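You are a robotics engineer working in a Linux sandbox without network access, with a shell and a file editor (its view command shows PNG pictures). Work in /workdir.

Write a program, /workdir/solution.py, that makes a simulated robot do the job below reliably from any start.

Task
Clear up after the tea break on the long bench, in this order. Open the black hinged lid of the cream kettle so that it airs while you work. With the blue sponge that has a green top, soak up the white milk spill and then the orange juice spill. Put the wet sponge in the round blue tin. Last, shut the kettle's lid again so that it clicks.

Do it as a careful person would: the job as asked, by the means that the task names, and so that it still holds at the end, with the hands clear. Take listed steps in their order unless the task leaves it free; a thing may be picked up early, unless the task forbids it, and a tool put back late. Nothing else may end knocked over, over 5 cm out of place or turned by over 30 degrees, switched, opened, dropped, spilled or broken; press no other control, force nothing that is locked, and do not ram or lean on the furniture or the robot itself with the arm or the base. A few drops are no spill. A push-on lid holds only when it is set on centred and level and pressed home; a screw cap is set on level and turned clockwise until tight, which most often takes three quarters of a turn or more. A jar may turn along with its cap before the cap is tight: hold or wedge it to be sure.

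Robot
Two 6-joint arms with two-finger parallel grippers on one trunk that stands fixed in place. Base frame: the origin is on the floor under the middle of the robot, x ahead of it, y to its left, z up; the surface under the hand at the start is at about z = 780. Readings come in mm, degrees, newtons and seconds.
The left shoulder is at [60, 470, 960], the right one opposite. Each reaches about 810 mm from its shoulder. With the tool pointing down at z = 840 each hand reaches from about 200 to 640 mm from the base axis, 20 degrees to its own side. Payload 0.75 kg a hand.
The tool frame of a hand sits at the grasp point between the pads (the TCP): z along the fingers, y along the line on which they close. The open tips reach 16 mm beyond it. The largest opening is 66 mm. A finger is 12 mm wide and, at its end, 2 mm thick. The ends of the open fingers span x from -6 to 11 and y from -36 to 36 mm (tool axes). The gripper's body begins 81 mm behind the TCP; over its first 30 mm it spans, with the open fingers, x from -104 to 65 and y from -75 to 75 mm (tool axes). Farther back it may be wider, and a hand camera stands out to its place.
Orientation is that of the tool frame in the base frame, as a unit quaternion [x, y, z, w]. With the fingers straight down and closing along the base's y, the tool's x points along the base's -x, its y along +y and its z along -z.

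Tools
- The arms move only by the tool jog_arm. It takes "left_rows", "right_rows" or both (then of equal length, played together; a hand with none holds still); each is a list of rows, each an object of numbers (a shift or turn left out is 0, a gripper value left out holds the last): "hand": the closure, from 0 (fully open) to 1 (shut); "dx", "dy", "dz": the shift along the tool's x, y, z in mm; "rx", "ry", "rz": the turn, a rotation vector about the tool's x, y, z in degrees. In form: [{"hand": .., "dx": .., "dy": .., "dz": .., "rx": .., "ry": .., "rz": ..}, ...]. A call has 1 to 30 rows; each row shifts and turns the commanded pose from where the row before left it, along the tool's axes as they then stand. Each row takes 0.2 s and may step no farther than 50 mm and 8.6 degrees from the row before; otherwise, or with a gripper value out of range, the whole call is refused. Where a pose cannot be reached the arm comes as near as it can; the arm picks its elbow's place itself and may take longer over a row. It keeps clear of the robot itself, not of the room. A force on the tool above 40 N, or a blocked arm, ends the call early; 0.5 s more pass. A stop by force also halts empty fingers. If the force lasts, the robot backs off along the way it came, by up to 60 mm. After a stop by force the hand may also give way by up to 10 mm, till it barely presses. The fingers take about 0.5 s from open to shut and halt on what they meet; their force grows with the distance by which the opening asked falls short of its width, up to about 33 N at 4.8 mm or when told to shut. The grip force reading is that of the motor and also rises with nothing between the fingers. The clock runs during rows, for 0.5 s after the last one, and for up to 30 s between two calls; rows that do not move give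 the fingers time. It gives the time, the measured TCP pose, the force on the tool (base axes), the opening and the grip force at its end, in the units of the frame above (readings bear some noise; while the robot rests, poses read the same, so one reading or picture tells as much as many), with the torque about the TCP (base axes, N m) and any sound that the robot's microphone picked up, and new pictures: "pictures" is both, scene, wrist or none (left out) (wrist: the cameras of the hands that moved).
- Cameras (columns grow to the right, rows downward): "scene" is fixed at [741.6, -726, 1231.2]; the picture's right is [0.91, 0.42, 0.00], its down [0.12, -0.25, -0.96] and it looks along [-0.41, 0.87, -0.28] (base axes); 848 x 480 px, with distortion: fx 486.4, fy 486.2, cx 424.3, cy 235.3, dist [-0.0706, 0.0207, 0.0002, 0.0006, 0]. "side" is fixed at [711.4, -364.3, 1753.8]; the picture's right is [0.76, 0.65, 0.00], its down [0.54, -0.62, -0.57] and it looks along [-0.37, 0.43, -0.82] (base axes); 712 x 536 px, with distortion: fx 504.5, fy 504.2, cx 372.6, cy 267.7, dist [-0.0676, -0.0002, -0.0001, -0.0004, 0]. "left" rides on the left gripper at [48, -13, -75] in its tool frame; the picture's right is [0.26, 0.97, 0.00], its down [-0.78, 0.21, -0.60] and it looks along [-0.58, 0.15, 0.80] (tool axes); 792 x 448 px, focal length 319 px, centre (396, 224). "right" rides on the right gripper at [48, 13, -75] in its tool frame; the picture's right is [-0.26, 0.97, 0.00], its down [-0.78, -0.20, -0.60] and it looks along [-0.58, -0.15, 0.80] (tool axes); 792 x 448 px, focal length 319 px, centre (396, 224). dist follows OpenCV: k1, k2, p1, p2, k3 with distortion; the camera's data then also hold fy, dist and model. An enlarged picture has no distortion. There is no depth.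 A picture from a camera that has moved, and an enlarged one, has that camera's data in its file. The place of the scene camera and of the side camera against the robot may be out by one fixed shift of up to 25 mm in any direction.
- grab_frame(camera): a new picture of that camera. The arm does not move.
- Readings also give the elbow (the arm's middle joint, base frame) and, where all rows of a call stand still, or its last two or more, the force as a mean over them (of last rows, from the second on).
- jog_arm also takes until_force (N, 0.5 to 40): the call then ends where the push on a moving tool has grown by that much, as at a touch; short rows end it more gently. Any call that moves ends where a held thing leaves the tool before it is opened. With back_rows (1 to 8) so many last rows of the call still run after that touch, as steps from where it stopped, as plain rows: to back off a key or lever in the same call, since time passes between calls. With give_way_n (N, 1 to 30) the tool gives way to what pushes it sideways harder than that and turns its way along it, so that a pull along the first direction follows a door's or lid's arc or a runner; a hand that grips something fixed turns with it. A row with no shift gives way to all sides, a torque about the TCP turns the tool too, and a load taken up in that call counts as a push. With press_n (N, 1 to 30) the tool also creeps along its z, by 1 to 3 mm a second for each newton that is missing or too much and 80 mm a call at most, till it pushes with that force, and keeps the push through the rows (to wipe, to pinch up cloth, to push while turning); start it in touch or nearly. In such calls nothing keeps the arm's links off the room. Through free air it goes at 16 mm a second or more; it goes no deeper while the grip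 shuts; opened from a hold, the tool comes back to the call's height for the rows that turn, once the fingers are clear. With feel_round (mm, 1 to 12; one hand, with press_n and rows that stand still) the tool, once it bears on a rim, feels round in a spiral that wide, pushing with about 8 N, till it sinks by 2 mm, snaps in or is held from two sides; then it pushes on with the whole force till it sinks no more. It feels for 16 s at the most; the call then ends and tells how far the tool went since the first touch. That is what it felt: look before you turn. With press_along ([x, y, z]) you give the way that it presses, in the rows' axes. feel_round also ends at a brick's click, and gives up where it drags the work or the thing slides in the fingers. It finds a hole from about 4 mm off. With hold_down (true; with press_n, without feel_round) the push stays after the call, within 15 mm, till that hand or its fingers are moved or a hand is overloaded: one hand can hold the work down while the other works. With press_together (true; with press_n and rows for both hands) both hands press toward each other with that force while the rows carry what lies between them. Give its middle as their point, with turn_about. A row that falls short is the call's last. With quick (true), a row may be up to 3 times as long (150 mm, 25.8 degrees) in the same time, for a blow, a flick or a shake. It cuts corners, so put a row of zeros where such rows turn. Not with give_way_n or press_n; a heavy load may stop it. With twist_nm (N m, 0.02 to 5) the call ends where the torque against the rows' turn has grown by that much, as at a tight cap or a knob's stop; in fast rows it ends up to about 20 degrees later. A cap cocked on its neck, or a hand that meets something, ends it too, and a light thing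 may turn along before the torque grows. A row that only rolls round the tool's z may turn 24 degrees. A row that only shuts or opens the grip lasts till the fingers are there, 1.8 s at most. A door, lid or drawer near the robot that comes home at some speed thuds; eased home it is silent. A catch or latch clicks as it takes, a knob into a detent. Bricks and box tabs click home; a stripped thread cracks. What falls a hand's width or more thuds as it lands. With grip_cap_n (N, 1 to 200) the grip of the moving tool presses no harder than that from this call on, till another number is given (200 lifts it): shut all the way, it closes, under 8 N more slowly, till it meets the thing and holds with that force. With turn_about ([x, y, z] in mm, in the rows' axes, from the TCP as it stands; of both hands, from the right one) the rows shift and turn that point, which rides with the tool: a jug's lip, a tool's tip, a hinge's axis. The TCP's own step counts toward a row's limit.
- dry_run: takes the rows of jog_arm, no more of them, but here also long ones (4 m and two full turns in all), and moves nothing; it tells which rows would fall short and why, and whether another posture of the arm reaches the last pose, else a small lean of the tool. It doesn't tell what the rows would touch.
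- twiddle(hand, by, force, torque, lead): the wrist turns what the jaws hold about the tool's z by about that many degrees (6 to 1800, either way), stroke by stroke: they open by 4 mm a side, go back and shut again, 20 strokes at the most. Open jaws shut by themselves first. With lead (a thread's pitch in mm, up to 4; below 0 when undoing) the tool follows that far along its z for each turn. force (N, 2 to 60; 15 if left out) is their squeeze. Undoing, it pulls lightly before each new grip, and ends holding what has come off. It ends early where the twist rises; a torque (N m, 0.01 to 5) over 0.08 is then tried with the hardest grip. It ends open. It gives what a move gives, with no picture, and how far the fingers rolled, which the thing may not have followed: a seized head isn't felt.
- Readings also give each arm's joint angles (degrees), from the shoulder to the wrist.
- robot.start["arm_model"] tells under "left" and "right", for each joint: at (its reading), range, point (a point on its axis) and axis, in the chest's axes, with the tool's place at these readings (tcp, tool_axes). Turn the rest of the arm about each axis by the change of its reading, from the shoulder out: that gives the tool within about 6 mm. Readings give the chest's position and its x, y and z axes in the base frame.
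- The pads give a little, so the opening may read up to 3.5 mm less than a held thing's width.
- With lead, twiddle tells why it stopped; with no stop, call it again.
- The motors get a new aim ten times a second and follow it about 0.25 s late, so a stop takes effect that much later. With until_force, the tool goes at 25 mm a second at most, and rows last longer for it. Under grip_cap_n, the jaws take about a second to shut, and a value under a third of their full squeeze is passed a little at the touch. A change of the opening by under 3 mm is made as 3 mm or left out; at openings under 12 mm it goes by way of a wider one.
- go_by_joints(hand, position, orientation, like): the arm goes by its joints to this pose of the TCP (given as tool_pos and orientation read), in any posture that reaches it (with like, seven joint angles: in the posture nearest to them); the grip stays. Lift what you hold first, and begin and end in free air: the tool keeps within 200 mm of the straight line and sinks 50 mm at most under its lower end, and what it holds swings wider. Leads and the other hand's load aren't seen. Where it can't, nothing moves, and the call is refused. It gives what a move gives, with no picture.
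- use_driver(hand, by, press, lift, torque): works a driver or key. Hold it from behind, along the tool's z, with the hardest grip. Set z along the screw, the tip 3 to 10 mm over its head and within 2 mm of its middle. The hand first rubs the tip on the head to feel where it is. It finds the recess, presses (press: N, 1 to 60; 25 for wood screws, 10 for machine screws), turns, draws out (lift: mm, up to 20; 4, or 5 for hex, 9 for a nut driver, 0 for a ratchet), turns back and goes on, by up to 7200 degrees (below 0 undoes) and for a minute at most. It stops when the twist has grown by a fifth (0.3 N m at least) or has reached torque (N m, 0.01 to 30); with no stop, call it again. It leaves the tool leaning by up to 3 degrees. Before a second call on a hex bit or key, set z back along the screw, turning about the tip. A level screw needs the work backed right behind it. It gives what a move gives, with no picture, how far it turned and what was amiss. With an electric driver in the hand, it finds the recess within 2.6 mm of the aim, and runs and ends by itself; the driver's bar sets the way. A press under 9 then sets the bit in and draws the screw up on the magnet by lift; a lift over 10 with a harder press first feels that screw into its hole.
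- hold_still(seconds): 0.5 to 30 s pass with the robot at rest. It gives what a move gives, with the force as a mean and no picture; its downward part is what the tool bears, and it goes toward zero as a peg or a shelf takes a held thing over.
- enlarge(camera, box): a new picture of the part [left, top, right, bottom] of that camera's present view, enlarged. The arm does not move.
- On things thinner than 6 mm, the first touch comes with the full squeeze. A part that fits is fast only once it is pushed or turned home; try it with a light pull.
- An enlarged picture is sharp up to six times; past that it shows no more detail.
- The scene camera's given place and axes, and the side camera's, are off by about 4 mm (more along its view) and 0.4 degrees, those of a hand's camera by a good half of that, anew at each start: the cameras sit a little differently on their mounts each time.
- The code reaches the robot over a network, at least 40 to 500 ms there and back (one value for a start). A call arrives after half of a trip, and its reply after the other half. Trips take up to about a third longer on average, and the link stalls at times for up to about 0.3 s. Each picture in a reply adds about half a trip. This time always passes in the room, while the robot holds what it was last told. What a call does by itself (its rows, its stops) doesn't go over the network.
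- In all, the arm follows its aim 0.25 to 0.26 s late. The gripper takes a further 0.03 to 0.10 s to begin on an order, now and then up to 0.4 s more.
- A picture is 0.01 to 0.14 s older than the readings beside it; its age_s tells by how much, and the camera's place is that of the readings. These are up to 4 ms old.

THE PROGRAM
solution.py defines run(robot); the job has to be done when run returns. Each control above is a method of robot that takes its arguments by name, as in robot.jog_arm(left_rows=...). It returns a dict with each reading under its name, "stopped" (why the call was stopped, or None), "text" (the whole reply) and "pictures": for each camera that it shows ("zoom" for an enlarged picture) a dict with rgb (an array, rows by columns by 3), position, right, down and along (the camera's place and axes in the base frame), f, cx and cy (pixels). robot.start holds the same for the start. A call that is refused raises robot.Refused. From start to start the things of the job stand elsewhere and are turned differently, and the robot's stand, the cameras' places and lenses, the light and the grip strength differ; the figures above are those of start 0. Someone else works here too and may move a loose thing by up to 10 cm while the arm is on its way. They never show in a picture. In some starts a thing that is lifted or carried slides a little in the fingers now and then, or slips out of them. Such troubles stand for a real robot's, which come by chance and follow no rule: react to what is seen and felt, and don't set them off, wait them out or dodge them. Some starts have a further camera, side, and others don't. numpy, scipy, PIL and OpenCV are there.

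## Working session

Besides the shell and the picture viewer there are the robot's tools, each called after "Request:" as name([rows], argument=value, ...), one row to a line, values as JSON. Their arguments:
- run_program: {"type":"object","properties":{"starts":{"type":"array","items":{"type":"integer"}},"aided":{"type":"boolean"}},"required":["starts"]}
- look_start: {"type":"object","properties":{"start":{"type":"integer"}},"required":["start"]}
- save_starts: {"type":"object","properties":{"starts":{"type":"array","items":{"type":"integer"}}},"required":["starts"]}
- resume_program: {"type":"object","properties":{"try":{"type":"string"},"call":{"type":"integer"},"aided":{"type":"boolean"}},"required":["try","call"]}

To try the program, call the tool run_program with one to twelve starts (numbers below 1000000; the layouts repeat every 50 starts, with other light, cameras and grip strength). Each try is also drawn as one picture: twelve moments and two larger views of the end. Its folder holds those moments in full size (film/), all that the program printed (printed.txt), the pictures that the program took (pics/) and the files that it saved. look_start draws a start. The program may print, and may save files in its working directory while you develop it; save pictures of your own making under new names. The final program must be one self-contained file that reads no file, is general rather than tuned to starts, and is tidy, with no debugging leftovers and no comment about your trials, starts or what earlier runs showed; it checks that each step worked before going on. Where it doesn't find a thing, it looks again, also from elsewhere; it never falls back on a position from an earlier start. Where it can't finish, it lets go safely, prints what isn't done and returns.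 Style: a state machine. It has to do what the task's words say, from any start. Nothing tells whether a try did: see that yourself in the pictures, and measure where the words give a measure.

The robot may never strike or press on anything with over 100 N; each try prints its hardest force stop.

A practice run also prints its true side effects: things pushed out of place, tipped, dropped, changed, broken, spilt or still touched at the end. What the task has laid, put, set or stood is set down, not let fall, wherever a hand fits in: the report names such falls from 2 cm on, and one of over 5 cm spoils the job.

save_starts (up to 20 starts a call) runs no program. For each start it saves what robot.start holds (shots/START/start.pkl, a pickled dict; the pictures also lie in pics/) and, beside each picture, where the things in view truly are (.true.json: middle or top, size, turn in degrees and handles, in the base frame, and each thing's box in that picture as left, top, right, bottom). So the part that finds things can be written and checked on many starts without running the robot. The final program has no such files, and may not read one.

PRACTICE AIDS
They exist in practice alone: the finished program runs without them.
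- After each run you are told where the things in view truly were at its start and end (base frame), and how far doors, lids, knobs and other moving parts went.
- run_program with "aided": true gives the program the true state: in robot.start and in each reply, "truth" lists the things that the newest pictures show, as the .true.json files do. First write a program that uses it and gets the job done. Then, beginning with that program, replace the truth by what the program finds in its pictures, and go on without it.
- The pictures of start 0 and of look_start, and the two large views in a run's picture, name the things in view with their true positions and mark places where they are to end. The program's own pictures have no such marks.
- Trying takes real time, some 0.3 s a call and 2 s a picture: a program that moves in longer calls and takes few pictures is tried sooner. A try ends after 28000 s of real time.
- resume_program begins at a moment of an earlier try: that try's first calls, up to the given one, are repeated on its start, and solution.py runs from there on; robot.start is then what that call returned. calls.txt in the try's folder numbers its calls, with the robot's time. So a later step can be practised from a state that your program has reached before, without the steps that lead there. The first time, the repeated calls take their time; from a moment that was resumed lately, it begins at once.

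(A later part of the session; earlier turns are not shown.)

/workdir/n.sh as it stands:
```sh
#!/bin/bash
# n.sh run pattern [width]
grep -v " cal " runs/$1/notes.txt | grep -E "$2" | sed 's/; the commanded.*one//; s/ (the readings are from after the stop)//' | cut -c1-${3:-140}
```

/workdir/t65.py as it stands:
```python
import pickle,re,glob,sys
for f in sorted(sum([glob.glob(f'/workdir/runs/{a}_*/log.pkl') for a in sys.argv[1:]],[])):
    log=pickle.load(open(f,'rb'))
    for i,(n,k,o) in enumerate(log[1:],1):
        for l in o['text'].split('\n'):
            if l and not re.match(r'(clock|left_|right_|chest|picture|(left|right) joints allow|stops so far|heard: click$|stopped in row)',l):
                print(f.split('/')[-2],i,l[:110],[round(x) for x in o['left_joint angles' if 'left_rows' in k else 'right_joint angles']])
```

Request:
run_program(starts=[300,304,308,311,314,316,320,321,328,333,336,337])

```text
start 300: the program ran to its end; ended at 389 s after 129 calls; force stops 0; side effects: none; picture: runs/044_start300/film.png
truly, at the start (base frame, mm): kettle lid middle [380.0, -254.0, 979.0], turned to -0.0 degrees (shut 0.0, open 82.0); sponge middle [327.0, 237.0, 796.0]; biscuit tin middle [645.0, -167.0, 822.0], turned -141.0 degrees; kettle middle [380.0, -282.0, 878.0], turned -90.0 degrees; kettle switch middle [283.0, -306.0, 802.0], turned to -0.0 degrees (shut 0.0, open 14.0); old television middle [673.0, 640.0, 1272.0], turned -90.0 degrees; yellow pot middle [400.0, -440.0, 830.0], turned 180.0 degrees
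truly, at the end (base frame, mm): kettle lid middle [380.0, -255.0, 979.0], turned to -0.0 degrees (shut 0.0, open 82.0); sponge middle [647.0, -163.0, 831.0]; biscuit tin middle [645.0, -167.0, 822.0], turned -141.0 degrees; yellow pot middle [400.0, -440.0, 830.0], turned 180.0 degrees; kettle middle [381.0, -283.0, 878.0], turned -88.0 degrees; old television middle [673.0, 640.0, 1272.0], turned -90.0 degrees; kettle switch middle [285.0, -311.0, 802.0], turned to 0.0 degrees (shut 0.0, open 14.0)
truly, parts that move: kettle lid turns from 0 (shut) to 82 (open) degrees: -0 at the start, -0 to 82 on the way, -0 at the end; kettle switch turns from 0 (shut) to 14 (open) degrees: -0 at the start, -0 to -0 on the way, 0 at the end
All done.

start 304: the program ran to its end; ended at 392 s after 136 calls; force stops 0; side effects: none; picture: runs/044_start304/film.png
truly, at the start (base frame, mm): kettle lid middle [380.0, -304.0, 979.0], turned to -0.0 degrees (shut 0.0, open 82.0); sponge middle [359.0, 265.0, 796.0]; biscuit tin middle [649.0, -141.0, 822.0], turned 59.0 degrees; kettle middle [380.0, -332.0, 878.0], turned -90.0 degrees; kettle switch middle [283.0, -356.0, 802.0], turned to -0.0 degrees (shut 0.0, open 14.0); old television middle [673.0, 590.0, 1272.0], turned -90.0 degrees; yellow pot middle [400.0, -490.0, 830.0], turned 180.0 degrees
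truly, at the end (base frame, mm): kettle lid middle [380.0, -306.0, 979.0], turned to -0.0 degrees (shut 0.0, open 82.0); sponge middle [655.0, -148.0, 800.0]; biscuit tin middle [649.0, -141.0, 822.0], turned 59.0 degrees; yellow pot middle [400.0, -490.0, 830.0], turned 180.0 degrees; kettle middle [380.0, -334.0, 878.0], turned -88.0 degrees; old television middle [673.0, 590.0, 1272.0], turned -90.0 degrees; kettle switch middle [284.0, -361.0, 802.0], turned to 0.0 degrees (shut 0.0, open 14.0)
truly, parts that move: kettle lid turns from 0 (shut) to 82 (open) degrees: -0 at the start, -0 to 82 on the way, -0 at the end; kettle switch turns from 0 (shut) to 14 (open) degrees: -0 at the start, -0 to -0 on the way, 0 at the end
All done.

start 308: the program ran to its end; ended at 385 s after 136 calls; force stops 0; side effects: none; picture: runs/044_start308/film.png
truly, at the start (base frame, mm): kettle lid middle [330.0, -304.0, 979.0], turned to -0.0 degrees (shut 0.0, open 82.0); sponge middle [320.0, 245.0, 796.0]; biscuit tin middle [573.0, -204.0, 822.0], turned -88.0 degrees; kettle middle [330.0, -332.0, 878.0], turned -90.0 degrees; old television middle [623.0, 590.0, 1272.0], turned -90.0 degrees; kettle switch middle [233.0, -356.0, 802.0], turned to -0.0 degrees (shut 0.0, open 14.0); yellow pot middle [350.0, -490.0, 830.0], turned 180.0 degrees
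truly, at the end (base frame, mm): kettle lid middle [331.0, -305.0, 979.0], turned to -0.0 degrees (shut 0.0, open 82.0); sponge middle [587.0, -189.0, 800.0]; biscuit tin middle [573.0, -204.0, 822.0], turned -88.0 degrees; old television middle [623.0, 590.0, 1272.0], turned -90.0 degrees; yellow pot middle [350.0, -490.0, 830.0], turned 180.0 degrees; kettle middle [331.0, -333.0, 878.0], turned -89.0 degrees; kettle switch middle [235.0, -360.0, 802.0], turned to 0.0 degrees (shut 0.0, open 14.0)
truly, parts that move: kettle lid turns from 0 (shut) to 82 (open) degrees: -0 at the start, -0 to 81.9 on the way, -0 at the end; kettle switch turns from 0 (shut) to 14 (open) degrees: -0 at the start, -0 to -0 on the way, 0 at the end
All done.

start 311: the program ran to its end; ended at 365 s after 132 calls; force stops 0; side effects: none; picture: runs/044_start311/film.png
truly, at the start (base frame, mm): kettle lid middle [330.0, -304.0, 979.0], turned to -0.0 degrees (shut 0.0, open 82.0); sponge middle [295.0, 264.0, 796.0]; biscuit tin middle [582.0, -288.0, 822.0], turned -10.0 degrees; kettle middle [330.0, -332.0, 878.0], turned -90.0 degrees; old television middle [623.0, 590.0, 1272.0], turned -90.0 degrees; kettle switch middle [233.0, -356.0, 802.0], turned to -0.0 degrees (shut 0.0, open 14.0); yellow pot middle [350.0, -490.0, 830.0], turned 180.0 degrees
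truly, at the end (base frame, mm): kettle lid middle [330.0, -305.0, 979.0], turned to -0.0 degrees (shut 0.0, open 82.0); sponge middle [580.0, -262.0, 800.0]; biscuit tin middle [582.0, -288.0, 822.0], turned -10.0 degrees; old television middle [623.0, 590.0, 1272.0], turned -90.0 degrees; yellow pot middle [350.0, -490.0, 830.0], turned 180.0 degrees; kettle middle [330.0, -333.0, 878.0], turned -89.0 degrees; kettle switch middle [234.0, -358.0, 802.0], turned to 0.0 degrees (shut 0.0, open 14.0)
truly, parts that move: kettle lid turns from 0 (shut) to 82 (open) degrees: -0 at the start, -0 to 81.9 on the way, -0 at the end; kettle switch turns from 0 (shut) to 14 (open) degrees: -0 at the start, -0 to -0 on the way, 0 at the end
All done.

start 314: the program ran to its end; ended at 387 s after 138 calls; force stops 0; side effects: none; picture: runs/044_start314/film.png
truly, at the start (base frame, mm): kettle lid middle [381.0, -403.0, 979.0], turned to -0.0 degrees (shut 0.0, open 82.0); sponge middle [294.0, 160.0, 796.0]; biscuit tin middle [636.0, -227.0, 822.0], turned -106.0 degrees; kettle middle [380.0, -431.0, 878.0], turned -90.0 degrees; old television middle [672.0, 490.0, 1272.0], turned -90.0 degrees; kettle switch middle [283.0, -455.0, 802.0], turned to -0.0 degrees (shut 0.0, open 14.0); yellow pot middle [400.0, -590.0, 830.0], turned -180.0 degrees
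truly, at the end (base frame, mm): kettle lid middle [381.0, -403.0, 979.0], turned to -0.0 degrees (shut 0.0, open 82.0); sponge middle [652.0, -221.0, 800.0]; biscuit tin middle [636.0, -227.0, 822.0], turned -106.0 degrees; kettle middle [381.0, -431.0, 878.0], turned -90.0 degrees; old television middle [672.0, 490.0, 1272.0], turned -90.0 degrees; kettle switch middle [284.0, -455.0, 802.0], turned to 0.0 degrees (shut 0.0, open 14.0); yellow pot middle [400.0, -590.0, 830.0], turned -180.0 degrees
truly, parts that move: kettle lid turns from 0 (shut) to 82 (open) degrees: -0 at the start, -0 to 82 on the way, -0 at the end; kettle switch turns from 0 (shut) to 14 (open) degrees: -0 at the start, -0 to -0 on the way, 0 at the end
All done.

start 316: the program ran to its end; ended at 335 s after 107 calls; force stops 0; side effects: sponge was let fall 3 cm into its place; picture: runs/044_start316/film.png
truly, at the start (base frame, mm): kettle lid middle [330.0, -154.0, 979.0], turned to -0.0 degrees (shut 0.0, open 82.0); sponge middle [290.0, 189.0, 796.0]; biscuit tin middle [593.0, 17.0, 822.0], turned -35.0 degrees; kettle middle [330.0, -182.0, 878.0], turned -90.0 degrees; kettle switch middle [233.0, -206.0, 802.0], turned to -0.0 degrees (shut 0.0, open 14.0); yellow pot middle [350.0, -340.0, 830.0], turned 180.0 degrees
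truly, at the end (base frame, mm): kettle lid middle [330.0, -155.0, 979.0], turned to -0.0 degrees (shut 0.0, open 82.0); sponge middle [590.0, 29.0, 800.0]; biscuit tin middle [593.0, 17.0, 822.0], turned -35.0 degrees; yellow pot middle [350.0, -340.0, 830.0], turned 180.0 degrees; old television middle [623.0, 740.0, 1272.0], turned -90.0 degrees
truly, parts that move: kettle lid turns from 0 (shut) to 82 (open) degrees: -0 at the start, -0 to 82 on the way, -0 at the end; kettle switch turns from 0 (shut) to 14 (open) degrees: -0 at the start, -0 to -0 on the way, 0 at the end
All done.

start 320: the program ran to its end; ended at 706 s after 219 calls; force stops 0; side effects: none; picture: runs/044_start320/film.png
truly, at the start (base frame, mm): kettle lid middle [380.0, -204.0, 979.0], turned to -0.0 degrees (shut 0.0, open 82.0); sponge middle [305.0, 221.0, 796.0]; biscuit tin middle [636.0, -104.0, 822.0], turned -98.0 degrees; kettle middle [380.0, -232.0, 878.0], turned -90.0 degrees; kettle switch middle [283.0, -256.0, 802.0], turned to -0.0 degrees (shut 0.0, open 14.0); yellow pot middle [400.0, -390.0, 830.0], turned 180.0 degrees; old television middle [673.0, 690.0, 1272.0], turned -90.0 degrees
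truly, at the end (base frame, mm): kettle lid middle [380.0, -204.0, 979.0], turned to -0.0 degrees (shut 0.0, open 82.0); sponge middle [629.0, -112.0, 831.0]; biscuit tin middle [629.0, -108.0, 822.0], turned -100.0 degrees; yellow pot middle [400.0, -390.0, 830.0], turned 180.0 degrees; kettle middle [380.0, -232.0, 878.0], turned -89.0 degrees; old television middle [673.0, 690.0, 1272.0], turned -90.0 degrees; kettle switch middle [284.0, -257.0, 802.0], turned to 0.0 degrees (shut 0.0, open 14.0)
truly, parts that move: kettle lid turns from 0 (shut) to 82 (open) degrees: -0 at the start, -0 to 82 on the way, -0 at the end; kettle switch turns from 0 (shut) to 14 (open) degrees: -0 at the start, -0 to -0 on the way, 0 at the end
All done.

start 321: the program ran to its end; ended at 352 s after 123 calls; force stops 0; side effects: none; picture: runs/044_start321/film.png
truly, at the start (base frame, mm): kettle lid middle [381.0, -203.0, 979.0], turned to -0.0 degrees (shut 0.0, open 82.0); sponge middle [355.0, 256.0, 796.0]; biscuit tin middle [622.0, -26.0, 822.0], turned -27.0 degrees; kettle middle [380.0, -231.0, 878.0], turned -90.0 degrees; kettle switch middle [283.0, -255.0, 802.0], turned to -0.0 degrees (shut 0.0, open 14.0); yellow pot middle [400.0, -390.0, 830.0], turned -180.0 degrees
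truly, at the end (base frame, mm): kettle lid middle [382.0, -202.0, 979.0], turned to -0.0 degrees (shut 0.0, open 82.0); sponge middle [641.0, -26.0, 800.0]; biscuit tin middle [622.0, -26.0, 822.0], turned -27.0 degrees; yellow pot middle [400.0, -390.0, 830.0], turned -180.0 degrees; kettle middle [381.0, -230.0, 878.0], turned -90.0 degrees; old television middle [672.0, 690.0, 1272.0], turned -90.0 degrees; kettle switch middle [284.0, -254.0, 802.0], turned to 0.0 degrees (shut 0.0, open 14.0)
truly, parts that move: kettle lid turns from 0 (shut) to 82 (open) degrees: -0 at the start, -0 to 82 on the way, -0 at the end; kettle switch turns from 0 (shut) to 14 (open) degrees: -0 at the start, -0 to -0 on the way, 0 at the end
All done.

start 328: the program ran to its end; ended at 366 s after 131 calls; force stops 0; side effects: sponge was let fall 3 cm into its place; picture: runs/044_start328/film.png
truly, at the start (base frame, mm): kettle lid middle [430.0, -254.0, 979.0], turned to -0.0 degrees (shut 0.0, open 82.0); sponge middle [337.0, 177.0, 796.0]; biscuit tin middle [681.0, -94.0, 822.0], turned -150.0 degrees; kettle middle [430.0, -282.0, 878.0], turned -90.0 degrees; kettle switch middle [333.0, -306.0, 802.0], turned to -0.0 degrees (shut 0.0, open 14.0); yellow pot middle [450.0, -440.0, 830.0], turned 180.0 degrees
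truly, at the end (base frame, mm): kettle lid middle [429.0, -256.0, 979.0], turned to -0.0 degrees (shut 0.0, open 82.0); sponge middle [643.0, -106.0, 800.0]; biscuit tin middle [676.0, -90.0, 822.0], turned -153.0 degrees; yellow pot middle [450.0, -440.0, 830.0], turned 180.0 degrees; kettle switch middle [333.0, -310.0, 802.0], turned to 0.0 degrees (shut 0.0, open 14.0); kettle middle [429.0, -284.0, 878.0], turned -89.0 degrees
truly, parts that move: kettle lid turns from 0 (shut) to 82 (open) degrees: -0 at the start, -0 to 82 on the way, -0 at the end; kettle switch turns from 0 (shut) to 14 (open) degrees: -0 at the start, -0 to -0 on the way, 0 at the end
All done.

start 333: the program ran to its end; ended at 352 s after 135 calls; force stops 0; side effects: sponge was let fall 2 cm into its place; picture: runs/044_start333/film.png
truly, at the start (base frame, mm): kettle lid middle [380.0, -304.0, 979.0], turned to -0.0 degrees (shut 0.0, open 82.0); sponge middle [320.0, 106.0, 796.0]; biscuit tin middle [645.0, -217.0, 822.0], turned 67.0 degrees; kettle middle [380.0, -332.0, 878.0], turned -90.0 degrees; kettle switch middle [283.0, -356.0, 802.0], turned to -0.0 degrees (shut 0.0, open 14.0); old television middle [673.0, 590.0, 1272.0], turned -90.0 degrees
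truly, at the end (base frame, mm): kettle lid middle [380.0, -305.0, 979.0], turned to -0.0 degrees (shut 0.0, open 82.0); sponge middle [609.0, -213.0, 800.0]; biscuit tin middle [643.0, -216.0, 822.0], turned 66.0 degrees; yellow pot middle [400.0, -490.0, 830.0], turned 180.0 degrees; kettle middle [380.0, -333.0, 878.0], turned -89.0 degrees; old television middle [673.0, 590.0, 1272.0], turned -90.0 degrees; kettle switch middle [284.0, -358.0, 802.0], turned to 0.0 degrees (shut 0.0, open 14.0)
truly, parts that move: kettle lid turns from 0 (shut) to 82 (open) degrees: -0 at the start, -0 to 82 on the way, -0 at the end; kettle switch turns from 0 (shut) to 14 (open) degrees: -0 at the start, -0 to -0 on the way, 0 at the end
All done.

start 336: the program ran to its end; ended at 313 s after 113 calls; force stops 0; side effects: none; picture: runs/044_start336/film.png
truly, at the start (base frame, mm): kettle lid middle [331.0, -253.0, 979.0], turned to -0.0 degrees (shut 0.0, open 82.0); sponge middle [389.0, 244.0, 796.0]; biscuit tin middle [544.0, -79.0, 822.0], turned -6.0 degrees; kettle middle [330.0, -281.0, 878.0], turned -90.0 degrees; old television middle [622.0, 640.0, 1272.0], turned -90.0 degrees; kettle switch middle [233.0, -305.0, 802.0], turned to -0.0 degrees (shut 0.0, open 14.0); yellow pot middle [350.0, -440.0, 830.0], turned -180.0 degrees
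truly, at the end (base frame, mm): kettle lid middle [330.0, -256.0, 979.0], turned to -0.0 degrees (shut 0.0, open 82.0); sponge middle [545.0, -83.0, 800.0]; biscuit tin middle [544.0, -79.0, 822.0], turned -6.0 degrees; old television middle [622.0, 640.0, 1272.0], turned -90.0 degrees; yellow pot middle [350.0, -440.0, 830.0], turned -180.0 degrees; kettle middle [330.0, -284.0, 878.0], turned -88.0 degrees; kettle switch middle [235.0, -312.0, 802.0], turned to 0.0 degrees (shut 0.0, open 14.0)
truly, parts that move: kettle lid turns from 0 (shut) to 82 (open) degrees: -0 at the start, -0 to 81.9 on the way, -0 at the end; kettle switch turns from 0 (shut) to 14 (open) degrees: -0 at the start, -0 to -0 on the way, 0 at the end
All done.

start 337: the program ran to its end; ended at 374 s after 138 calls; force stops 2, the hardest at 40 N; side effects: sponge was let fall 2 cm into its place; picture: runs/044_start337/film.png
truly, at the start (base frame, mm): kettle lid middle [330.0, -254.0, 979.0], turned to -0.0 degrees (shut 0.0, open 82.0); sponge middle [359.0, 278.0, 796.0]; biscuit tin middle [530.0, -92.0, 822.0], turned 84.0 degrees; kettle middle [330.0, -282.0, 878.0], turned -90.0 degrees; old television middle [623.0, 640.0, 1272.0], turned -90.0 degrees; kettle switch middle [233.0, -306.0, 802.0], turned to -0.0 degrees (shut 0.0, open 14.0); yellow pot middle [350.0, -440.0, 830.0], turned 180.0 degrees
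truly, at the end (base frame, mm): kettle lid middle [331.0, -257.0, 979.0], turned to -0.0 degrees (shut 0.0, open 82.0); sponge middle [553.0, -106.0, 800.0]; biscuit tin middle [527.0, -90.0, 822.0], turned 84.0 degrees; yellow pot middle [350.0, -440.0, 830.0], turned 180.0 degrees; old television middle [623.0, 640.0, 1272.0], turned -90.0 degrees; kettle middle [331.0, -285.0, 878.0], turned -88.0 degrees; kettle switch middle [236.0, -312.0, 802.0], turned to 0.0 degrees (shut 0.0, open 14.0)
truly, parts that move: kettle lid turns from 0 (shut) to 82 (open) degrees: -0 at the start, -0 to 82 on the way, -0 at the end; kettle switch turns from 0 (shut) to 14 (open) degrees: -0 at the start, -0 to -0 on the way, 0 at the end
All done.
```

```bash
cd /workdir; ./n.sh 044_start300 'pick|lifted|tin \[|low |opened|risen|drawn off|over' 150 | tail -12; echo; ./n.sh 044_start320 'pick|lifted|tin \[|low |risen|drawn off|over|resid|TROU' 150 | tail -42; python t65.py 044
```

```text
[65] 200s opened  
[69] 205s risen 0.77 38439  
[71] 208s risen 0.76 29346  
[74] 218s pick right 30 67.22 1 40.00 
[77] 231s pick right 30 67.23 1 40.00 
[86] 260s lifted 50.40 
[87] 261s tin [646 -158.6 780 ] 6.40 [14.2 65.8 36.4 53.8 68.4 90.7] 
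[95] 296s low 6.94 [648.2 -161.9 780 ] miss [0.5 0.8 1.2] aim [0.5 2.7 56.3]  
[96] 297s opened  
[100] 302s risen 0.04 5744  
[102] 305s risen 0.11 4252  
[103] 307s drawn off  

[35] 86s pick left 15 61.15 1 39.10 
[50] 124s lifted 47.50 
[58] 156s residue 0 0 47.50  
[66] 184s residue 0 0 47.50  
[67] 185s over [352.8 308.8 780 ] 60 
[69] 216s low  
[74] 223s risen 0.77 36533  
[76] 225s risen 0.75 27413  
[78] 232s pick left -20 241.25 -1 38.48 
[91] 274s lifted 47.20 
[92] 276s over [352.8 278.8 780 ] 80 
[94] 309s low  
[99] 315s risen 0.79 37221  
[101] 318s risen 0.77 28488  
[103] 324s pick left -20 263.20 -1 40.00 
[112] 362s lifted 46.60 
[113] 363s over [382.8 278.8 780 ] 220 
[117] 392s low  
[122] 398s risen 0.68 35995  
[124] 400s risen 0.79 28316  
[126] 404s pick left -20 229.27 -1 40.00 
[129] 425s pick left -35 228.85 -1 40.00 
[146] 468s lifted 51.00 
[147] 469s over [352.8 68.8 780 ] 60 
[149] 502s low  
[154] 509s risen 0.78 35505  
[156] 511s risen 0.77 27182  
[159] 521s pick right 30 62.91 1 40.00 
[174] 567s lifted 52.60 
[175] 568s tin [638.3 -103 780 ] 7.02 [19.9 65 38.2 53.8 59.8 94.4] 
[182] 608s low 7.02 [637 -102.3 780 ] miss [-1.2 -1.5 0.1] aim [-0.9 0.8 55.1]  
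[187] 616s risen 0.54 6886  
[189] 618s risen 0.06 4634  
[190] 620s drawn off  
```

```bash
cd /workdir && cat src/j_grasp.py
```

```text
# ---------------------------------------------------------------- ways to hold the sponge

class Grasp:
    """A hold across the sponge's width, with the hand leaning along its length."""
    TILTS = (0, 15, 30, 40, -20, -35)
    # The fingers open barely wider than the sponge and catch in its seam unless it has this far to slide out of them.
    FALL, LONGEST_FALL = 19.0, 42.0
    # The way in: the hand's roll, and how far the first fingertip stands aside of, above and back from its place.
    WAY_IN = (0, 0, 8, 57), (22, 8, 5, 26), (22, 8, 5, 0), (22, -7, 5, 0), (5, -14, 13, 0), (0, -16, 0, 0)
    WAY_IN_ON_EDGE = (0, 0, 40, 57), (0, 0, 40, 26), (0, 0, 40, 0), (0, 0, 0, 0)

    def __init__(self, side, shape, tilt):
        self.side, self.shape, self.tilt = side, shape, tilt
        length, width, height = shape.size
        self.axes, self.tip = tool_axes(0, tilt), (11 + abs(tilt) / 12) * UP
        self.position = self.tip - self.axes @ FINGERTIP
        self.corners = (shape.body[::3] - self.position) @ self.axes
        self.middle = (UP * height / 2 - self.position) @ self.axes
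        centres = np.array([(x, y, z) for x in np.linspace(16 - length / 2, length / 2 - 16, 3)
                            for y in {16 - width / 2, width / 2 - 16} for z in {16, height - 16}])
        self.tin_values = np.zeros((0, 6))
        self.load = (np.c_[(centres - self.position) @ self.axes, np.full(len(centres), 17.0)],)

    def holds(self, gap):
        """Whether this opening is that of the squeezed sponge; it is smaller when the sponge has rolled or is gone."""
        return 0.85 * self.shape.size[1] - 16 < gap < self.shape.size[1] - 2

    def tool(self, places, headings):
        """Tool poses that stand the sponge at these places, turned to these headings."""
        spin = hinge(2, headings)
        return places + spin @ self.position, spin @ self.axes

    def approach(self, finger):
        """Tool poses in the sponge's frame. Where the opening is barely wider than the sponge, one finger goes down
        beside it and pushes it along, so that the other one comes down clear of it."""
        pad, poses = np.array([0.0, finger * OPENING / 2, 0.0]), []
        for roll, aside, above, back in self.WAY_IN_ON_EDGE if self.shape is ON_EDGE else self.WAY_IN:
            axes = turn(x=-finger * roll) @ self.axes
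            poses.append((self.tip + pad + [0, finger * aside, above] - axes @ (FINGERTIP + pad + back * UP), axes))
        return poses

    def pick_ease(self, room, places, headings, finger):
        spin = hinge(2, headings)
        return np.min([room.ease(self.side, joints_for(self.side, places + spin @ position, spin @ axes))
                       for position, axes in self.approach(finger)], 0)

    def hold_ease(self, room, places, headings):
        return room.ease(self.side, joints_for(self.side, *self.tool(places, headings)), OPENING, self.load)

    def wipe_plan(self, room, points, margin=12.0):
        """The ease of wiping over these points, with the sponge's places and its heading."""
        outward = bearing(points.mean(0) - SHOULDERS[self.side])
        half = self.shape.size[:2] / 2 - 7
        best = -np.inf, None, None
        for swing in range(-180, 180, 10):
            spin = turn(z=outward + swing)
            local = (points @ spin)[:, :2]
            middle = (local.min(0) + local.max(0)) / 2
            reach = np.maximum(np.ptp(local, axis=0) / 2 + margin - half, [0, 12])
            lanes = np.linspace(-reach[0], reach[0], 1 + int(np.ceil(reach[0] / half[0])))
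            places = np.array([(middle[0] + lane, middle[1] + end * (-1) ** i * reach[1], BENCH)
                               for i, lane in enumerate(lanes) for end in (-1, 1)]) @ spin.T
            ease = self.hold_ease(room, places, outward + swing).min() - abs(swing) / 60
            if ease > best[0]:
                best = ease, places, outward + swing
        return best

    def tin_plan(self, room, afresh=True):
        """The ease of laying the sponge in the tin, the joints for that and their turn per millimetre of lift.
        The search goes on from the last plan, and with `afresh` also tries other ways in."""
        floor, rim = BENCH + Tin.FLOOR, BENCH + Tin.HEIGHT
        reach = (room.tin - SHOULDERS[self.side])[:2]
        rise = HOIST * np.degrees(1 / np.linalg.norm(reach))
        if np.linalg.norm(reach) > 830:
            return -MARGIN, None, rise

        def rated(values):
            x, y, fall, lean, sway, roll = values.T
            axes = turn(z=bearing(reach)) @ hinge(0, sway) @ hinge(1, -lean) @ hinge(2, roll) @ DOWN
            joints = joints_for(self.side, room.tin + np.c_[x, y, Tin.FLOOR + self.shape.size[2] / 2 + fall] - axes @ self.middle, axes)
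            way = joints[:, None] + np.outer([0, 39, 78], rise)
            corners = placed(self.corners, *pose_of(self.side, way))
            inside = Tin.RADIUS - np.linalg.norm((corners - room.tin)[..., :2], axis=-1) + np.maximum(corners[..., 2] - rim, 0)
            centres, radii = arm_balls(self.side, way, OPENING)
            wall = np.hypot(np.linalg.norm((centres - room.tin)[..., :2], axis=-1) - Tin.RADIUS, np.maximum(centres[..., 2] - rim, 0))
            wall = np.minimum(wall, centres[..., 2] - floor) - radii
            clear = room.clearance(self.side, way[:, :2], ignore=("arm", "bench", "sponge", "tin"))
            eases = USABLE + np.array([2 * (clear.min(1) - 14), 4 * joint_room(joints), 1.2 * (inside.min((1, 2)) - 9),
                                       2 * (wall.min((1, 2)) - 2), 11 - np.abs(fall - self.FALL),
                                       1.5 * (corners[:, 0, :, 2].min(1) - floor - 6)])
            return np.minimum(eases, MARGIN).mean(0) / 4 + eases.min(0), eases.min(0), joints

        spread = np.array([18.0, 18.0, 6.0, 18.0, 25.0, 30.0])
        values = [0, 0, 24, 22, 0, 0] + RANDOM.normal(size=(3000 * afresh, 6)) * spread * [1, 1, 1, 1, 1, 5]
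        values = np.vstack([values, self.tin_values])
        for scale in (0.6, 0.5, 0.4, 0.3, 0.2) * afresh + (0.12, 0.1, 0.08, 0.05):
            leaders = values[np.argsort(-rated(values)[0])[:30]]
            values = np.vstack([leaders, leaders[np.arange(480) % len(leaders)] + RANDOM.normal(size=(480, 6)) * spread * scale])
        merit, ease, joints = rated(values)
        self.tin_values = values[merit.argmax()]
        return ease[merit.argmax()], joints[merit.argmax()], rise
```

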